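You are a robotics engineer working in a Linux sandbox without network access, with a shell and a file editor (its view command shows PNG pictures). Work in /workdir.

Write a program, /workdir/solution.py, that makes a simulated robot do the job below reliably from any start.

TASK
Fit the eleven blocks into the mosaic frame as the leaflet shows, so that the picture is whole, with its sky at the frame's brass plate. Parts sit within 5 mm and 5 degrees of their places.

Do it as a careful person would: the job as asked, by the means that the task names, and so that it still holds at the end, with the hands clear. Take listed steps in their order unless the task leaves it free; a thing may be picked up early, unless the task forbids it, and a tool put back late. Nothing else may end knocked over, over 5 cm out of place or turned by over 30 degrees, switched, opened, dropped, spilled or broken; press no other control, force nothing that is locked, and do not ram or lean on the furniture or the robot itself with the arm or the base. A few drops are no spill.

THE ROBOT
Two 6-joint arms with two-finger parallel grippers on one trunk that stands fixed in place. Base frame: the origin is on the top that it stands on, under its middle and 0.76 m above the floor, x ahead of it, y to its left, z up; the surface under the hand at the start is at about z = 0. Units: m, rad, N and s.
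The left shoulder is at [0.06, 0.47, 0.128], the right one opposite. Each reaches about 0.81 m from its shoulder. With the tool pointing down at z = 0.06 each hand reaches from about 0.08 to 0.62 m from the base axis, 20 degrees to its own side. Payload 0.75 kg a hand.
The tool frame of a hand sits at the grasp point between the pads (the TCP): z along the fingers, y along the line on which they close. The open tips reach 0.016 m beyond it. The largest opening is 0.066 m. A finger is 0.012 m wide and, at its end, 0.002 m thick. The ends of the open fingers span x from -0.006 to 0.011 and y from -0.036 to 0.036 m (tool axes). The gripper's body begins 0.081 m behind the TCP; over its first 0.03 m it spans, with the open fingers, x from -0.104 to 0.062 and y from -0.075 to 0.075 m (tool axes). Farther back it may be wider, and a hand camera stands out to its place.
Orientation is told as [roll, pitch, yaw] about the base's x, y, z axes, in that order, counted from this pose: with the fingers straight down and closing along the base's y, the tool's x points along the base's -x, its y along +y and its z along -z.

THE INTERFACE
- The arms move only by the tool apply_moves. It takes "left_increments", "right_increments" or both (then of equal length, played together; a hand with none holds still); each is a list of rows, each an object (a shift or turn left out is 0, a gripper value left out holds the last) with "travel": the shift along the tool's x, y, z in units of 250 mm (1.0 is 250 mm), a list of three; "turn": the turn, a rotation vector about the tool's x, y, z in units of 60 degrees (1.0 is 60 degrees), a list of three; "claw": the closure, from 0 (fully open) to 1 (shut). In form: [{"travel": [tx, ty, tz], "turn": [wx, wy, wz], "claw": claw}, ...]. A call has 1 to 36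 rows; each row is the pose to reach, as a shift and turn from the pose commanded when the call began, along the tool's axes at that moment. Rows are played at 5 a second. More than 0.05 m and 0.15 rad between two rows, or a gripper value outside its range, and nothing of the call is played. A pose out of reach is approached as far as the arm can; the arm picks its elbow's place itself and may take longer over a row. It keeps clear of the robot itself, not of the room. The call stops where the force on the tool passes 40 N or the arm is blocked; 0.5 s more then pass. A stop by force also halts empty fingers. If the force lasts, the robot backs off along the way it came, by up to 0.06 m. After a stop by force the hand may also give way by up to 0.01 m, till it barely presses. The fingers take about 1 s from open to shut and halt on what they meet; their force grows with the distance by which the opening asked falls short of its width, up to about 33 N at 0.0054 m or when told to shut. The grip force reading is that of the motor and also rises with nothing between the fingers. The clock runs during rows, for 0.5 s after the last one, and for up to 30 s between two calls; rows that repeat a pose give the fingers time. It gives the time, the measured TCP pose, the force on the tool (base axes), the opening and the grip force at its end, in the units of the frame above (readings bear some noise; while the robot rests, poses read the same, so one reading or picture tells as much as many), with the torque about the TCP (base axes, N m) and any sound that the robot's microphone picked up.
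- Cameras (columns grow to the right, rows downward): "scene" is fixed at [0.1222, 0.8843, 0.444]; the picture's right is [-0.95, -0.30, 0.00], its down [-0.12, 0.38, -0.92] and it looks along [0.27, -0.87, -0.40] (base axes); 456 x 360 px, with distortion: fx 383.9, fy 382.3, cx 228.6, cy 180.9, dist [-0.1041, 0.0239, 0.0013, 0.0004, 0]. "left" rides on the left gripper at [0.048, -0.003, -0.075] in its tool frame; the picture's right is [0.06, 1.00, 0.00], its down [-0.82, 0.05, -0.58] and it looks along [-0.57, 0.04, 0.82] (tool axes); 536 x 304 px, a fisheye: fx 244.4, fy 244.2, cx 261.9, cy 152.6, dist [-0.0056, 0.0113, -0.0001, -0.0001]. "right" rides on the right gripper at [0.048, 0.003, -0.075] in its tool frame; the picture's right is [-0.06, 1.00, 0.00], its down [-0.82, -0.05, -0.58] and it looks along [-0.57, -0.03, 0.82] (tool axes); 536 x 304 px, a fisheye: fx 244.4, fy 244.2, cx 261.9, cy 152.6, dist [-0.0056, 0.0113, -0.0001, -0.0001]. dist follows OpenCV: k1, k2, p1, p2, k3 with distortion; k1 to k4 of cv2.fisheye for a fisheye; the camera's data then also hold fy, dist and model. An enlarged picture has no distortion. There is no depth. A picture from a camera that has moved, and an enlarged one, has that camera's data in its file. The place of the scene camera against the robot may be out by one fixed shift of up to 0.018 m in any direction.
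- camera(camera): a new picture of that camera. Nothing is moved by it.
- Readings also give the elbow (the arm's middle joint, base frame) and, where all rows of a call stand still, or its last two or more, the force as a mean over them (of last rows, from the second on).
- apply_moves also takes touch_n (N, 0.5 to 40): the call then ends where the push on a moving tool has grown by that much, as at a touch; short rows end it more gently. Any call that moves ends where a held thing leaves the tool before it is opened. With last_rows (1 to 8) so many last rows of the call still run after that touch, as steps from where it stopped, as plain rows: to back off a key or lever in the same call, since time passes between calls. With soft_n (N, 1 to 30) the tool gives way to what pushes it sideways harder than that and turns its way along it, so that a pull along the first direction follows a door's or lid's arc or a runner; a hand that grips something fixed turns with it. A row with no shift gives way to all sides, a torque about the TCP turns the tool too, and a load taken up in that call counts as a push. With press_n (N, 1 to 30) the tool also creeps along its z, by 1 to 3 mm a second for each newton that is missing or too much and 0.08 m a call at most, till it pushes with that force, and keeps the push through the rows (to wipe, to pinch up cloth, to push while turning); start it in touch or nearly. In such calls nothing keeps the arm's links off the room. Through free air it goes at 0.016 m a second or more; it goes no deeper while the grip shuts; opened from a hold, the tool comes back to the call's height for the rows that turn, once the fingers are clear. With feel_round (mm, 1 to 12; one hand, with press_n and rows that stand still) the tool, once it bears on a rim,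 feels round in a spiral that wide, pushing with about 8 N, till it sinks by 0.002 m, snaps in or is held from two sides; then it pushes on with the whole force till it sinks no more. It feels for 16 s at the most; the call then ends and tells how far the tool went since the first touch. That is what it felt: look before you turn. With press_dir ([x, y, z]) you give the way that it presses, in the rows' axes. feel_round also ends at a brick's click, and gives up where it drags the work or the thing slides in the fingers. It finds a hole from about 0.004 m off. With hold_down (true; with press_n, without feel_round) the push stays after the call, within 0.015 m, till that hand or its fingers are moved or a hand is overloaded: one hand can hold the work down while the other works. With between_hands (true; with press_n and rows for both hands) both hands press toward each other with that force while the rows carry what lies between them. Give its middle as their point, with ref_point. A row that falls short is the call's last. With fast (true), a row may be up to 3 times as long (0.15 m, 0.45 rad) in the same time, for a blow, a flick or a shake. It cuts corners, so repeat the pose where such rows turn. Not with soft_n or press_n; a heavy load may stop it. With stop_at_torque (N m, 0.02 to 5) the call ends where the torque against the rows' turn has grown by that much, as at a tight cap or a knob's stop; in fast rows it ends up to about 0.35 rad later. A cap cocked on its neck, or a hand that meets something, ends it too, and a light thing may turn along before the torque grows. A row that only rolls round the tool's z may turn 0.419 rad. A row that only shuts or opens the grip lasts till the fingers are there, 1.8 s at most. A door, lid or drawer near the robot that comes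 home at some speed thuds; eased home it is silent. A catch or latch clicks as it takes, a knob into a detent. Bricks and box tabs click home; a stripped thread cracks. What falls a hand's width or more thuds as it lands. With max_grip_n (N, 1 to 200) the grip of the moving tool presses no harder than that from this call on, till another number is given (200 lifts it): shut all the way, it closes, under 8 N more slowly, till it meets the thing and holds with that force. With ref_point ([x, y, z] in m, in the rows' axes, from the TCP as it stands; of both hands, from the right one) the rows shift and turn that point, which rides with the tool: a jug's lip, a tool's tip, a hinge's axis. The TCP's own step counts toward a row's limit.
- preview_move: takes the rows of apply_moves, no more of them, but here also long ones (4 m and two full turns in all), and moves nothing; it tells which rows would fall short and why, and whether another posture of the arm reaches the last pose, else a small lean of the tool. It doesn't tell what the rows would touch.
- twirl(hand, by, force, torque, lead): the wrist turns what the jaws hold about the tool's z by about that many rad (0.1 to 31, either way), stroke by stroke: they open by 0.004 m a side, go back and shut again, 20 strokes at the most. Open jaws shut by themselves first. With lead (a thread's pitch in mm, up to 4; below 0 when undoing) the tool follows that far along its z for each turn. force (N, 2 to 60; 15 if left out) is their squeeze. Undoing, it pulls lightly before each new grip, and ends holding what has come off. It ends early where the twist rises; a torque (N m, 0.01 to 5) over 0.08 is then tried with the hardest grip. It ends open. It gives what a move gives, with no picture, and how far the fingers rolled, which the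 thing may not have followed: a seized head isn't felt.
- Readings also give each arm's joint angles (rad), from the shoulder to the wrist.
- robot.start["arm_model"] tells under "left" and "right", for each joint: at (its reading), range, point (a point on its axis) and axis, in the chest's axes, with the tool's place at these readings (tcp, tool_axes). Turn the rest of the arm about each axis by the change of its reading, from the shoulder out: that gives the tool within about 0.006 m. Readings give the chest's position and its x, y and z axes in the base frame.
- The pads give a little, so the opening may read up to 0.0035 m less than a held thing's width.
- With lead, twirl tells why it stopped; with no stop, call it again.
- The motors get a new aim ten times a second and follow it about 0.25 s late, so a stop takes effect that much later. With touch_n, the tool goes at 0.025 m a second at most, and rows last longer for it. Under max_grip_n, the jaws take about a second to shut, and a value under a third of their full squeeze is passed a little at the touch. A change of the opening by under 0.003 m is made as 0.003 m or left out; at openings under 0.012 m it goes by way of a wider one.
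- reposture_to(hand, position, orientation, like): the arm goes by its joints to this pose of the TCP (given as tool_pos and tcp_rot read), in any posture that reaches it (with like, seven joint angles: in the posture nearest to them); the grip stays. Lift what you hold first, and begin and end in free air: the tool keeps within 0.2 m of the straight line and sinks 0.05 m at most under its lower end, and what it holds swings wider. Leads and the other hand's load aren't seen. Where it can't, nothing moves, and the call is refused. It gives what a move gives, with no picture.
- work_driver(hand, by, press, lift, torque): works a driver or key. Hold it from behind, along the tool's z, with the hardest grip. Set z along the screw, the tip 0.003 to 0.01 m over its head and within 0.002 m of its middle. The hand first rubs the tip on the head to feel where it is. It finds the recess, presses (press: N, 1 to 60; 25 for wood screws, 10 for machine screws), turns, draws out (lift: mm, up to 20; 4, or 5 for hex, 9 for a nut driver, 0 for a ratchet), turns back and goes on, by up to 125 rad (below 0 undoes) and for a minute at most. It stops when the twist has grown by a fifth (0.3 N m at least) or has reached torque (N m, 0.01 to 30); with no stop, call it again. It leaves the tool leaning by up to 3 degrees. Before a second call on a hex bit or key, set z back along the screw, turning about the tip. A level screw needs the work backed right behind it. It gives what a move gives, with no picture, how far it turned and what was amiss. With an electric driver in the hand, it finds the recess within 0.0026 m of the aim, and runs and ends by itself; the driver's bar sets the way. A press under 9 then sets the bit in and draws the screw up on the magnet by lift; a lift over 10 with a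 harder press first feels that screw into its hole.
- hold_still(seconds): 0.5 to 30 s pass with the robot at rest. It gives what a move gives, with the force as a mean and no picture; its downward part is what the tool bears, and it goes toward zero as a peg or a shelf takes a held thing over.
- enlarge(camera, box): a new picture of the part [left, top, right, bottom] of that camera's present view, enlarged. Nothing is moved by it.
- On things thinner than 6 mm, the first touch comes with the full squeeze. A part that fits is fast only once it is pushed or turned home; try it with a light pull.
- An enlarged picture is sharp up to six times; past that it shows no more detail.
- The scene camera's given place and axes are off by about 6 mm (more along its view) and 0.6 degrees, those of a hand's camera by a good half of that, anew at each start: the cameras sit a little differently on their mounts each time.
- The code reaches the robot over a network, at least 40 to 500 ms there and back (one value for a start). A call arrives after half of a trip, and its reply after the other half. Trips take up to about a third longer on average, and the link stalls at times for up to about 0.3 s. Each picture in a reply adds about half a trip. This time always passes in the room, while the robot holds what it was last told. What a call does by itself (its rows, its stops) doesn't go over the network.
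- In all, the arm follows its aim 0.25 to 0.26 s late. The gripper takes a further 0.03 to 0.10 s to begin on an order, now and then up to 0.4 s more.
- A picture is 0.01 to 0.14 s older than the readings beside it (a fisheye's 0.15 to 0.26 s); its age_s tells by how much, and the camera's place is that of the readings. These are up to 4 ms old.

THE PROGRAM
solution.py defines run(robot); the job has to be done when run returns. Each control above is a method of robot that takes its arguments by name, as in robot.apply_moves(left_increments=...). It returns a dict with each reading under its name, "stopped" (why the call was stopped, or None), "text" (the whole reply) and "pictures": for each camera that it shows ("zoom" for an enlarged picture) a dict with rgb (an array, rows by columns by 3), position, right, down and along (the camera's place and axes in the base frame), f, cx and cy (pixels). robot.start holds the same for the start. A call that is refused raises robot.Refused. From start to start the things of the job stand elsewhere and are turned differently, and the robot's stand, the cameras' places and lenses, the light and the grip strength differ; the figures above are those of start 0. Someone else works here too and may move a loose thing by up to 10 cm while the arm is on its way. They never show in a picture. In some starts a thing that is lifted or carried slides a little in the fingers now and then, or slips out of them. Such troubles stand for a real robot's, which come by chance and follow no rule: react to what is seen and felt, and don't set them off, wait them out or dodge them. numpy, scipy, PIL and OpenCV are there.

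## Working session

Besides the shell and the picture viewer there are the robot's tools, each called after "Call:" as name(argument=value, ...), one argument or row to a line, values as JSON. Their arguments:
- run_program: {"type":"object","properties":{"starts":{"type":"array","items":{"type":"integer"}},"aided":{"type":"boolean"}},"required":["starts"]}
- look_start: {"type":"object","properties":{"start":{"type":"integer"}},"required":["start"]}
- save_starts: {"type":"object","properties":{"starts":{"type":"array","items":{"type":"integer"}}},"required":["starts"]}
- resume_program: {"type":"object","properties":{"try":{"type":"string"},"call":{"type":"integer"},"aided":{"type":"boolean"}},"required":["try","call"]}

Start 0 reads:
t: 0.0
left_tool_pos: [0.3675, 0.1977, 0.222]
left_tcp_rot: [0.01, 0.012, -0.004]
left_wrist_force: [-0.4, 0.5, -1.3]
left_torque: [-0.04, -0.07, 0.0]
left_width: 0.0661
left_grip_force: 0.0
left_joint angles: [0.724, 0.187, 0.0, 1.351, 0.0, 1.62, 0.721]
left_elbow: [0.1461, 0.394, 0.412]
right_tool_pos: [0.3225, -0.1427, 0.2217]
right_tcp_rot: [-0.012, 0.011, 0.005]
right_wrist_force: [-0.3, 0.0, -0.8]
right_torque: [-0.02, 0.01, 0.01]
right_width: 0.0661
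right_grip_force: 0.1
right_joint angles: [0.895, 0.218, 0.0, 1.309, 0.002, 1.63, 0.888]
right_elbow: [0.1369, -0.3739, 0.408]
chest position: [0.0, 0.0, 0.128]
chest axes: [[1.0, -0.0002, 0.0], [0.0002, 1.0, 0.0], [0.0, 0.0, 1.0]]
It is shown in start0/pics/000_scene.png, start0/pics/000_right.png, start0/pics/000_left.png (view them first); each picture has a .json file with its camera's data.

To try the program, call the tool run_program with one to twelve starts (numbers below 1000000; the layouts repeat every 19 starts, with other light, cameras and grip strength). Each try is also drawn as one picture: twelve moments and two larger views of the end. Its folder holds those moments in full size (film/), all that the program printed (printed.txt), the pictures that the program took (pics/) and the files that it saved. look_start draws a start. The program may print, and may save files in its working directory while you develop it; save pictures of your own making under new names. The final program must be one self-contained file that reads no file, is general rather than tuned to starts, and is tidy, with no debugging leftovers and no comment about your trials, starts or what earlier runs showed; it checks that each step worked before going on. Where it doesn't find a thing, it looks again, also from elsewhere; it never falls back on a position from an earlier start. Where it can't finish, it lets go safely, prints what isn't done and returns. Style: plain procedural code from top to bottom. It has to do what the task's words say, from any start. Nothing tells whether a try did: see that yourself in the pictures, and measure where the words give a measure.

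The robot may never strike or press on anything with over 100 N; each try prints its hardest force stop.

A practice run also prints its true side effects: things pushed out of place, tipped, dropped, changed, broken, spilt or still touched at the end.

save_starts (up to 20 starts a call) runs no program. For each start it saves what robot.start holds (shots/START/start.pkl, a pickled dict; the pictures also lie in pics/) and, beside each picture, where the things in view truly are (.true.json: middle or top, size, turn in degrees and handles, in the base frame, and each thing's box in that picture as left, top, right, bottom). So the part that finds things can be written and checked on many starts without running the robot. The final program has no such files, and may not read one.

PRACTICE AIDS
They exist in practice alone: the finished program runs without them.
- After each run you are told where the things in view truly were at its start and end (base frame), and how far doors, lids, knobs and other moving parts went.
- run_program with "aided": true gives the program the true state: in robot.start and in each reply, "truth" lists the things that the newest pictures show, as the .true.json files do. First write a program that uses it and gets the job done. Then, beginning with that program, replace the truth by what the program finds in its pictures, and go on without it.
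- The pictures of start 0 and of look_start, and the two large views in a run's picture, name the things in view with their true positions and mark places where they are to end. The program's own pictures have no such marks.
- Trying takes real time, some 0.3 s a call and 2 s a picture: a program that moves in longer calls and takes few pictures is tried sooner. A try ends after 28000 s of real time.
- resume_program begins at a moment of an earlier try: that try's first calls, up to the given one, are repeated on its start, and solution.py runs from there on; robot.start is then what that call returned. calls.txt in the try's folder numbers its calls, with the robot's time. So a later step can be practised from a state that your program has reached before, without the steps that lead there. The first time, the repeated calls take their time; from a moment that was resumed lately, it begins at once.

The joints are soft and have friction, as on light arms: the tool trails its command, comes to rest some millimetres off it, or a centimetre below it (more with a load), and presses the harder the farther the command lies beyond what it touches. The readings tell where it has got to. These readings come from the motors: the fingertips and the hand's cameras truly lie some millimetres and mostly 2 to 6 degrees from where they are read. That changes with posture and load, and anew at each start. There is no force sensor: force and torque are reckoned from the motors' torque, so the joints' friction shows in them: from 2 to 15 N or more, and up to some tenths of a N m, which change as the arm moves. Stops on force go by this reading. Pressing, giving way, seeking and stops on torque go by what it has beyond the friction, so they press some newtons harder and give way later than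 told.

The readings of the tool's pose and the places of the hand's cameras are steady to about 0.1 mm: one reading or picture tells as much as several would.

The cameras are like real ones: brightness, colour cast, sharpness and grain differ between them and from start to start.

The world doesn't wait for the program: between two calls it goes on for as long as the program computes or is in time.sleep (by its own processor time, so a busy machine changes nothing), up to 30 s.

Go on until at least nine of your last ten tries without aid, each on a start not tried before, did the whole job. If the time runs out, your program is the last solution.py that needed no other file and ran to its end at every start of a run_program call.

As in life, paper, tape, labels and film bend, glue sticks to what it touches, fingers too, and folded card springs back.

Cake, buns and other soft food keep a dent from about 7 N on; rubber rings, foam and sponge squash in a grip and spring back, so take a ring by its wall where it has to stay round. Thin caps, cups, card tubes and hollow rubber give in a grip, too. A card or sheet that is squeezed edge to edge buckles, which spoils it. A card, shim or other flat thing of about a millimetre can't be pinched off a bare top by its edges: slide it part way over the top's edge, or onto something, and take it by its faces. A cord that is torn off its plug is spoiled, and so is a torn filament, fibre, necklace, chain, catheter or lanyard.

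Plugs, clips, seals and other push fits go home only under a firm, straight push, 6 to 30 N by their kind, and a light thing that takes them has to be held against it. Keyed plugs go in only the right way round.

```bash
cd /workdir; ls -laR . | head -50; for f in start0/pics/*.json; do echo $f; cat $f; echo; done; nproc; free -g; python3 -V; pip list 2>/dev/null
```

```text
.:
total 16
drwxr-xr-x  4 agent agent 4096 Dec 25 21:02 .
drwxr-xr-x 22 root  root  4096 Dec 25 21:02 ..
drwxr-xr-x  2 agent agent 4096 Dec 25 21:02 pics
drwxr-xr-x  3 agent agent 4096 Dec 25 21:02 start0

./pics:
total 8
drwxr-xr-x 2 agent agent 4096 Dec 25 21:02 .
drwxr-xr-x 4 agent agent 4096 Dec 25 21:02 ..

./start0:
total 12
drwxr-xr-x 3 agent agent 4096 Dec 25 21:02 .
drwxr-xr-x 4 agent agent 4096 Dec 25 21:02 ..
drwxr-xr-x 2 agent agent 4096 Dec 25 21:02 pics

./start0/pics:
total 764
drwxr-xr-x 2 agent agent   4096 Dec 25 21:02 .
drwxr-xr-x 3 agent agent   4096 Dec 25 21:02 ..
-rw-r--r-- 1 agent agent    271 Jan  1  1970 000_left.json
-rw-r--r-- 1 agent agent 247398 Jan  1  1970 000_left.png
-rw-r--r-- 1 agent agent    278 Jan  1  1970 000_right.json
-rw-r--r-- 1 agent agent 221274 Jan  1  1970 000_right.png
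-rw-r--r-- 1 agent agent    272 Jan  1  1970 000_scene.json
-rw-r--r-- 1 agent agent 284887 Jan  1  1970 000_scene.png
start0/pics/000_left.json
{"position": [0.32, 0.1951, 0.2972], "right": [-0.057, 0.9983, 0.013], "down": [0.8235, 0.0396, 0.5659], "along": [0.5644, 0.0429, -0.8244], "f": 244.4, "cx": 261.9, "cy": 152.6, "fy": 244.2, "dist": [-0.0056, 0.0113, -0.0001, -0.0001], "model": "fisheye", "age_s": 0.22}
start0/pics/000_right.json
{"position": [0.2753, -0.1401, 0.2967], "right": [0.0534, 0.9985, -0.0111], "down": [0.8225, -0.0378, 0.5676], "along": [0.5663, -0.0394, -0.8232], "f": 244.4, "cx": 261.9, "cy": 152.6, "fy": 244.2, "dist": [-0.0056, 0.0113, -0.0001, -0.0001], "model": "fisheye", "age_s": 0.25}
start0/pics/000_scene.json
{"position": [0.1222, 0.8843, 0.444], "right": [-0.9539, -0.3, 0.0], "down": [-0.1203, 0.3825, -0.9161], "along": [0.2749, -0.8739, -0.401], "f": 383.9, "cx": 228.6, "cy": 180.9, "fy": 382.3, "dist": [-0.1041, 0.0239, 0.0013, 0.0004, 0], "model": "radial", "age_s": 0.109}
2
               total        used        free      shared  buff/cache   available
Mem:               3           0           3           0           0           3
Swap:              0           0           0
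Python 3.13.15
```

View /workdir/start0/pics/000_scene.png

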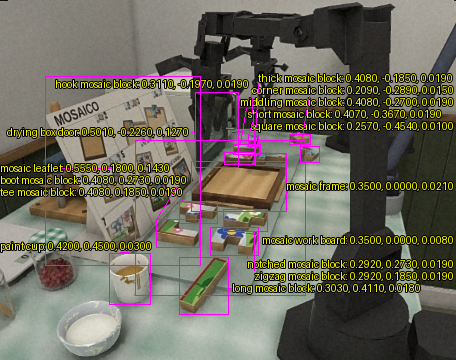

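View /workdir/start0/pics/000_right.png

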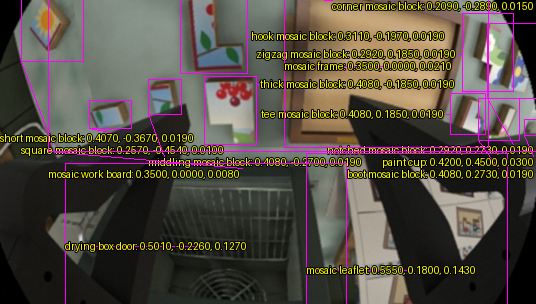

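View /workdir/start0/pics/000_left.png

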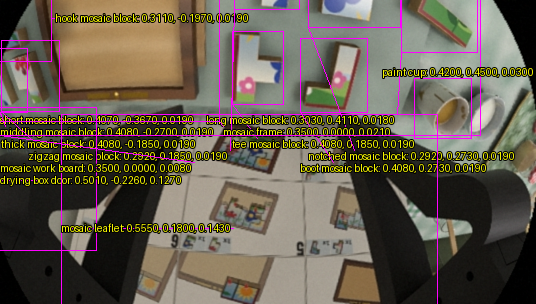

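Call:
save_starts(
  starts=[0,1,2,3,4,5,6,7,8,9,10,11,12,13,14,15,16,17,18],
)

```text
shots/0: start.pkl, pics/000_scene.true.json, pics/000_right.true.json, pics/000_left.true.json
shots/1: start.pkl, pics/000_scene.true.json, pics/000_right.true.json, pics/000_left.true.json
shots/2: start.pkl, pics/000_scene.true.json, pics/000_right.true.json, pics/000_left.true.json
shots/3: start.pkl, pics/000_scene.true.json, pics/000_right.true.json, pics/000_left.true.json
shots/4: start.pkl, pics/000_scene.true.json, pics/000_right.true.json, pics/000_left.true.json
shots/5: start.pkl, pics/000_scene.true.json, pics/000_right.true.json, pics/000_left.true.json
shots/6: start.pkl, pics/000_scene.true.json, pics/000_right.true.json, pics/000_left.true.json
shots/7: start.pkl, pics/000_scene.true.json, pics/000_right.true.json, pics/000_left.true.json
shots/8: start.pkl, pics/000_scene.true.json, pics/000_right.true.json, pics/000_left.true.json
shots/9: start.pkl, pics/000_scene.true.json, pics/000_right.true.json, pics/000_left.true.json
shots/10: start.pkl, pics/000_scene.true.json, pics/000_right.true.json, pics/000_left.true.json
shots/11: start.pkl, pics/000_scene.true.json, pics/000_right.true.json, pics/000_left.true.json
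shots/12: start.pkl, pics/000_scene.true.json, pics/000_right.true.json, pics/000_left.true.json
shots/13: start.pkl, pics/000_scene.true.json, pics/000_right.true.json, pics/000_left.true.json
shots/14: start.pkl, pics/000_scene.true.json, pics/000_right.true.json, pics/000_left.true.json
shots/15: start.pkl, pics/000_scene.true.json, pics/000_right.true.json, pics/000_left.true.json
shots/16: start.pkl, pics/000_scene.true.json, pics/000_right.true.json, pics/000_left.true.json
shots/17: start.pkl, pics/000_scene.true.json, pics/000_right.true.json, pics/000_left.true.json
shots/18: start.pkl, pics/000_scene.true.json, pics/000_right.true.json, pics/000_left.true.json
```

```bash
cd /workdir; python3 -c "
import numpy, scipy, cv2, PIL; print(numpy.__version__, scipy.__version__, cv2.__version__, PIL.__version__)"; python3 -c "import matplotlib" ; python3 -c "import torch"; python3 -c "import sklearn"; python3 -c "import numba"; which gcc g++ cc
```

```text
2.3.5 1.16.1 4.12.0 12.3.0
Traceback (most recent call last):
  File "<string>", line 1, in <module>
    import matplotlib
ModuleNotFoundError: No module named 'matplotlib'
Traceback (most recent call last):
  File "<string>", line 1, in <module>
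    import torch
ModuleNotFoundError: No module named 'torch'
Traceback (most recent call last):
  File "<string>", line 1, in <module>
    import sklearn
ModuleNotFoundError: No module named 'sklearn'
Traceback (most recent call last):
  File "<string>", line 1, in <module>
    import numba
ModuleNotFoundError: No module named 'numba'
which: no gcc in (/usr/local/sbin:/usr/local/bin:/usr/sbin:/usr/bin:/sbin:/bin)
which: no g++ in (/usr/local/sbin:/usr/local/bin:/usr/sbin:/usr/bin:/sbin:/bin)
which: no cc in (/usr/local/sbin:/usr/local/bin:/usr/sbin:/usr/bin:/sbin:/bin)
```

```bash
cd /workdir; ls -la shots/0 shots/0/pics; cat shots/0/pics/000_scene.true.json; echo; python3 -c "
import pickle
d=pickle.load(open('shots/0/start.pkl','rb'))
for k,v in d.items():
    if k=='pictures':
        for kk,vv in v.items():
            print(kk,{a:(b if a!='rgb' else b.shape) for a,b in vv.items()})
    else: print(k,':',v)
"
```

```text
shots/0:
total 1456
drwxr-xr-x  3 agent agent    4096 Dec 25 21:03 .
drwxr-xr-x 21 agent agent    4096 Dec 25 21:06 ..
drwxr-xr-x  2 agent agent    4096 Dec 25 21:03 pics
-rw-r--r--  1 agent agent 1475076 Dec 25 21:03 start.pkl

shots/0/pics:
total 736
drwxr-xr-x 2 agent agent   4096 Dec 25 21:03 .
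drwxr-xr-x 3 agent agent   4096 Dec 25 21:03 ..
-rw-r--r-- 1 agent agent    271 Jan  1  1970 000_left.json
-rw-r--r-- 1 agent agent 237253 Jan  1  1970 000_left.png
-rw-r--r-- 1 agent agent   2835 Jan  1  1970 000_left.true.json
-rw-r--r-- 1 agent agent    278 Jan  1  1970 000_right.json
-rw-r--r-- 1 agent agent 202072 Jan  1  1970 000_right.png
-rw-r--r-- 1 agent agent   2868 Jan  1  1970 000_right.true.json
-rw-r--r-- 1 agent agent    272 Jan  1  1970 000_scene.json
-rw-r--r-- 1 agent agent 274595 Jan  1  1970 000_scene.png
-rw-r--r-- 1 agent agent   2912 Jan  1  1970 000_scene.true.json
{"time_s": 0.0, "things": [{"name": "square mosaic block", "centre": [0.257, -0.454, 0.01], "size": [0.055, 0.055, 0.02], "yaw": -144.0, "tilt": 0, "foot_top_z": [0.0, 0.02], "box": [289, 134, 310, 144]}, {"name": "short mosaic block", "centre": [0.407, -0.367, 0.019], "size": [0.027, 0.055, 0.02], "yaw": -175.0, "tilt": 0, "foot_top_z": [0.009, 0.029], "box": [248, 135, 258, 146]}, {"name": "middling mosaic block", "centre": [0.408, -0.27, 0.019], "size": [0.027, 0.083, 0.02], "yaw": 92.0, "tilt": 0, "foot_top_z": [0.009, 0.029], "box": [233, 144, 260, 154]}, {"name": "corner mosaic block", "centre": [0.209, -0.289, 0.015], "size": [0.055, 0.055, 0.02], "yaw": -18.0, "tilt": 11, "foot_top_z": [0.0, 0.03], "box": [300, 146, 319, 162]}, {"name": "hook mosaic block", "centre": [0.311, -0.197, 0.019], "size": [0.055, 0.083, 0.02], "yaw": -89.0, "tilt": 0, "foot_top_z": [0.009, 0.029], "box": [255, 153, 286, 165]}, {"name": "tee mosaic block", "centre": [0.408, 0.185, 0.019], "size": [0.055, 0.083, 0.02], "yaw": 89.0, "tilt": 0, "foot_top_z": [0.009, 0.029], "box": [179, 201, 217, 223]}, {"name": "notched mosaic block", "centre": [0.292, 0.273, 0.019], "size": [0.055, 0.083, 0.02], "yaw":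 -88.0, "tilt": 0, "foot_top_z": [0.009, 0.029], "box": [210, 227, 258, 255]}, {"name": "thick mosaic block", "centre": [0.408, -0.185, 0.019], "size": [0.055, 0.083, 0.02], "yaw": 91.0, "tilt": 0, "foot_top_z": [0.009, 0.029], "box": [224, 152, 254, 164]}, {"name": "long mosaic block", "centre": [0.303, 0.411, 0.018], "size": [0.111, 0.027, 0.02], "yaw": 78.0, "tilt": 8, "foot_top_z": [0.0, 0.035], "box": [179, 257, 228, 314]}, {"name": "zigzag mosaic block", "centre": [0.292, 0.185, 0.019], "size": [0.055, 0.083, 0.02], "yaw": -92.0, "tilt": 0, "foot_top_z": [0.009, 0.029], "box": [223, 209, 267, 231]}, {"name": "boot mosaic block", "centre": [0.408, 0.273, 0.019], "size": [0.055, 0.083, 0.02], "yaw": 90.0, "tilt": 0, "foot_top_z": [0.009, 0.029], "box": [156, 219, 199, 247]}, {"name": "drying box door", "centre": [0.501, -0.226, 0.127], "handles": [[0.46, -0.336, 0.127]], "moves": "turns", "axis": [0.0, 0.0, -1.0], "pivot": [0.496, -0.082, 0.016], "now": 0.0, "shut_open": [0.0, 110.0], "box": [195, 92, 238, 167]}, {"name": "mosaic leaflet", "centre": [0.555, 0.18, 0.143], "size": [0.42, 0.145, 0.287], "yaw": -90.0, "tilt": 0, "foot_top_z": [0.0, 0.287], "box": [45, 76, 200, 265]}, {"name": "mosaic frame", "centre": [0.35, 0.0, 0.021], "size": [0.225, 0.197, 0.024], "yaw": -90.0, "tilt": 0, "foot_top_z": [0.009, 0.034], "box": [191, 161, 286, 211]}, {"name": "mosaic work board", "centre": [0.35, 0.0, 0.008], "size": [0.8, 0.24, 0.016], "yaw": -90.0, "tilt": 0, "foot_top_z": [0.0, 0.016], "box": [135, 140, 305, 295]}, {"name": "paint cup", "centre": [0.42, 0.45, 0.03], "size": [0.064, 0.062, 0.06], "yaw": -90.0, "tilt": 0, "foot_top_z": [0.0, 0.06], "box": [109, 253, 150, 304]}]}
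stopped : None
text : t: 0.0
left_tool_pos: [0.3675, 0.1977, 0.222]
left_tcp_rot: [0.01, 0.012, -0.004]
left_wrist_force: [-0.4, 0.5, -1.3]
left_torque: [-0.04, -0.07, 0.0]
left_width: 0.0661
left_grip_force: 0.0
left_joint angles: [0.724, 0.187, 0.0, 1.351, 0.0, 1.62, 0.721]
left_elbow: [0.1461, 0.394, 0.412]
right_tool_pos: [0.3225, -0.1427, 0.2217]
right_tcp_rot: [-0.012, 0.011, 0.005]
right_wrist_force: [-0.3, 0.0, -0.8]
right_torque: [-0.02, 0.01, 0.01]
right_width: 0.0661
right_grip_force: 0.1
right_joint angles: [0.895, 0.218, 0.0, 1.309, 0.002, 1.63, 0.888]
right_elbow: [0.1369, -0.3739, 0.408]
chest position: [0.0, 0.0, 0.128]
chest axes: [[1.0, -0.0002, 0.0], [0.0002, 1.0, 0.0], [0.0, 0.0, 1.0]]
t : 0.0
left_tool_pos : [0.3675, 0.1977, 0.222]
left_tcp_rot : [0.01, 0.012, -0.004]
left_wrist_force : [-0.4, 0.5, -1.3]
left_torque : [-0.04, -0.07, 0.0]
left_width : 0.0661
left_grip_force : 0.0
left_joint angles : [0.724, 0.187, 0.0, 1.351, 0.0, 1.62, 0.721]
left_elbow : [0.1461, 0.394, 0.412]
right_tool_pos : [0.3225, -0.1427, 0.2217]
right_tcp_rot : [-0.012, 0.011, 0.005]
right_wrist_force : [-0.3, 0.0, -0.8]
right_torque : [-0.02, 0.01, 0.01]
right_width : 0.0661
right_grip_force : 0.1
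right_joint angles : [0.895, 0.218, 0.0, 1.309, 0.002, 1.63, 0.888]
right_elbow : [0.1369, -0.3739, 0.408]
chest position : [0.0, 0.0, 0.128]
chest axes : [[1.0, -0.0002, 0.0], [0.0002, 1.0, 0.0], [0.0, 0.0, 1.0]]
scene {'position': array([0.1222, 0.8843, 0.444 ]), 'right': array([-0.9539, -0.3   ,  0.    ]), 'down': array([-0.1203,  0.3825, -0.9161]), 'along': array([ 0.2749, -0.8739, -0.401 ]), 'f': 383.9, 'cx': 228.6, 'cy': 180.9, 'fy': 382.3, 'dist': array([-0.1041,  0.0239,  0.0013,  0.0004,  0.    ]), 'model': 'radial', 'age_s': 0.109, 'rgb': (360, 456, 3)}
right {'position': array([ 0.2753, -0.1401,  0.2967]), 'right': array([ 0.0534,  0.9985, -0.0111]), 'down': array([ 0.8225, -0.0378,  0.5676]), 'along': array([ 0.5663, -0.0394, -0.8232]), 'f': 244.4, 'cx': 261.9, 'cy': 152.6, 'fy': 244.2, 'dist': array([-0.0056,  0.0113, -0.0001, -0.0001]), 'model': 'fisheye', 'age_s': 0.25, 'rgb': (304, 536, 3)}
left {'position': array([0.32  , 0.1951, 0.2972]), 'right': array([-0.057 ,  0.9983,  0.013 ]), 'down': array([0.8235, 0.0396, 0.5659]), 'along': array([ 0.5644,  0.0429, -0.8244]), 'f': 244.4, 'cx': 261.9, 'cy': 152.6, 'fy': 244.2, 'dist': array([-0.0056,  0.0113, -0.0001, -0.0001]), 'model': 'fisheye', 'age_s': 0.22, 'rgb': (304, 536, 3)}
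arm_model : {'left': {'at': [0.72449, 0.18623, 0.0, 1.35158, -0.00017, 1.62036, 0.72082], 'range': [[-3.05433, 3.05433], [-1.81514, 1.22173], [0.0, 0.0], [0.03491, 3.10669], [-3.05433, 3.05433], [-1.8326, 2.19911], [-3.05433, 3.05433]], 'point': [[0.06, 0.47, -0.048], [0.06, 0.47, 0.0], [0.06, 0.47, 0.0], [0.1454, 0.3944, 0.2838], [0.2951, 0.2619, 0.2904], [0.37, 0.1957, 0.2937], [0.3686, 0.1968, 0.1889]], 'axis': [[0.0, 0.0, -1.0], [0.6628, 0.7488, 0.0], [0.0, 0.0, 0.0], [0.6628, 0.7488, 0.0], [-0.7484, 0.6624, -0.0328], [0.6628, 0.7488, 0.0001], [0.0125, -0.0113, 0.9999]], 'slides': [False, False, False, False, False, False, False], 'tcp': [0.3675, 0.1979, 0.0939], 'tool_axes': [[-0.9999, 0.0029, 0.0117], [0.003, 0.9999, 0.0112], [-0.0117, 0.0113, -0.9999]]}, 'right': {'at': [0.89466, 0.21799, 0.0, 1.30847, 0.00105, 1.63066, 0.88785], 'range': [[-3.05433, 3.05433], [-1.81514, 1.22173], [0.0, 0.0], [0.03491, 3.10669], [-3.05433, 3.05433], [-1.8326, 2.19911], [-3.05433, 3.05433]], 'point': [[0.06, -0.47, -0.048], [0.06, -0.47, 0.0], [0.06, -0.47, 0.0], [0.137, -0.374, 0.28], [0.262, -0.2182, 0.2889], [0.3245, -0.1402, 0.2933], [0.3234, -0.1414, 0.1886]], 'axis': [[0.0, 0.0, 1.0], [-0.78, 0.6257, 0.0], [0.0, 0.0, 0.0], [-0.78, 0.6257, 0.0], [0.6251, 0.7793, 0.0443], [-0.7801, 0.6257, 0.0011], [-0.0106, -0.0115, -0.9999]], 'slides': [False, False, False, False, False, False, False], 'tcp': [0.3225, -0.1425, 0.0936], 'tool_axes': [[-0.9999, -0.0062, 0.0098], [-0.0063, 0.9999, -0.0114], [-0.0098, -0.0115, -0.9999]]}}
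```

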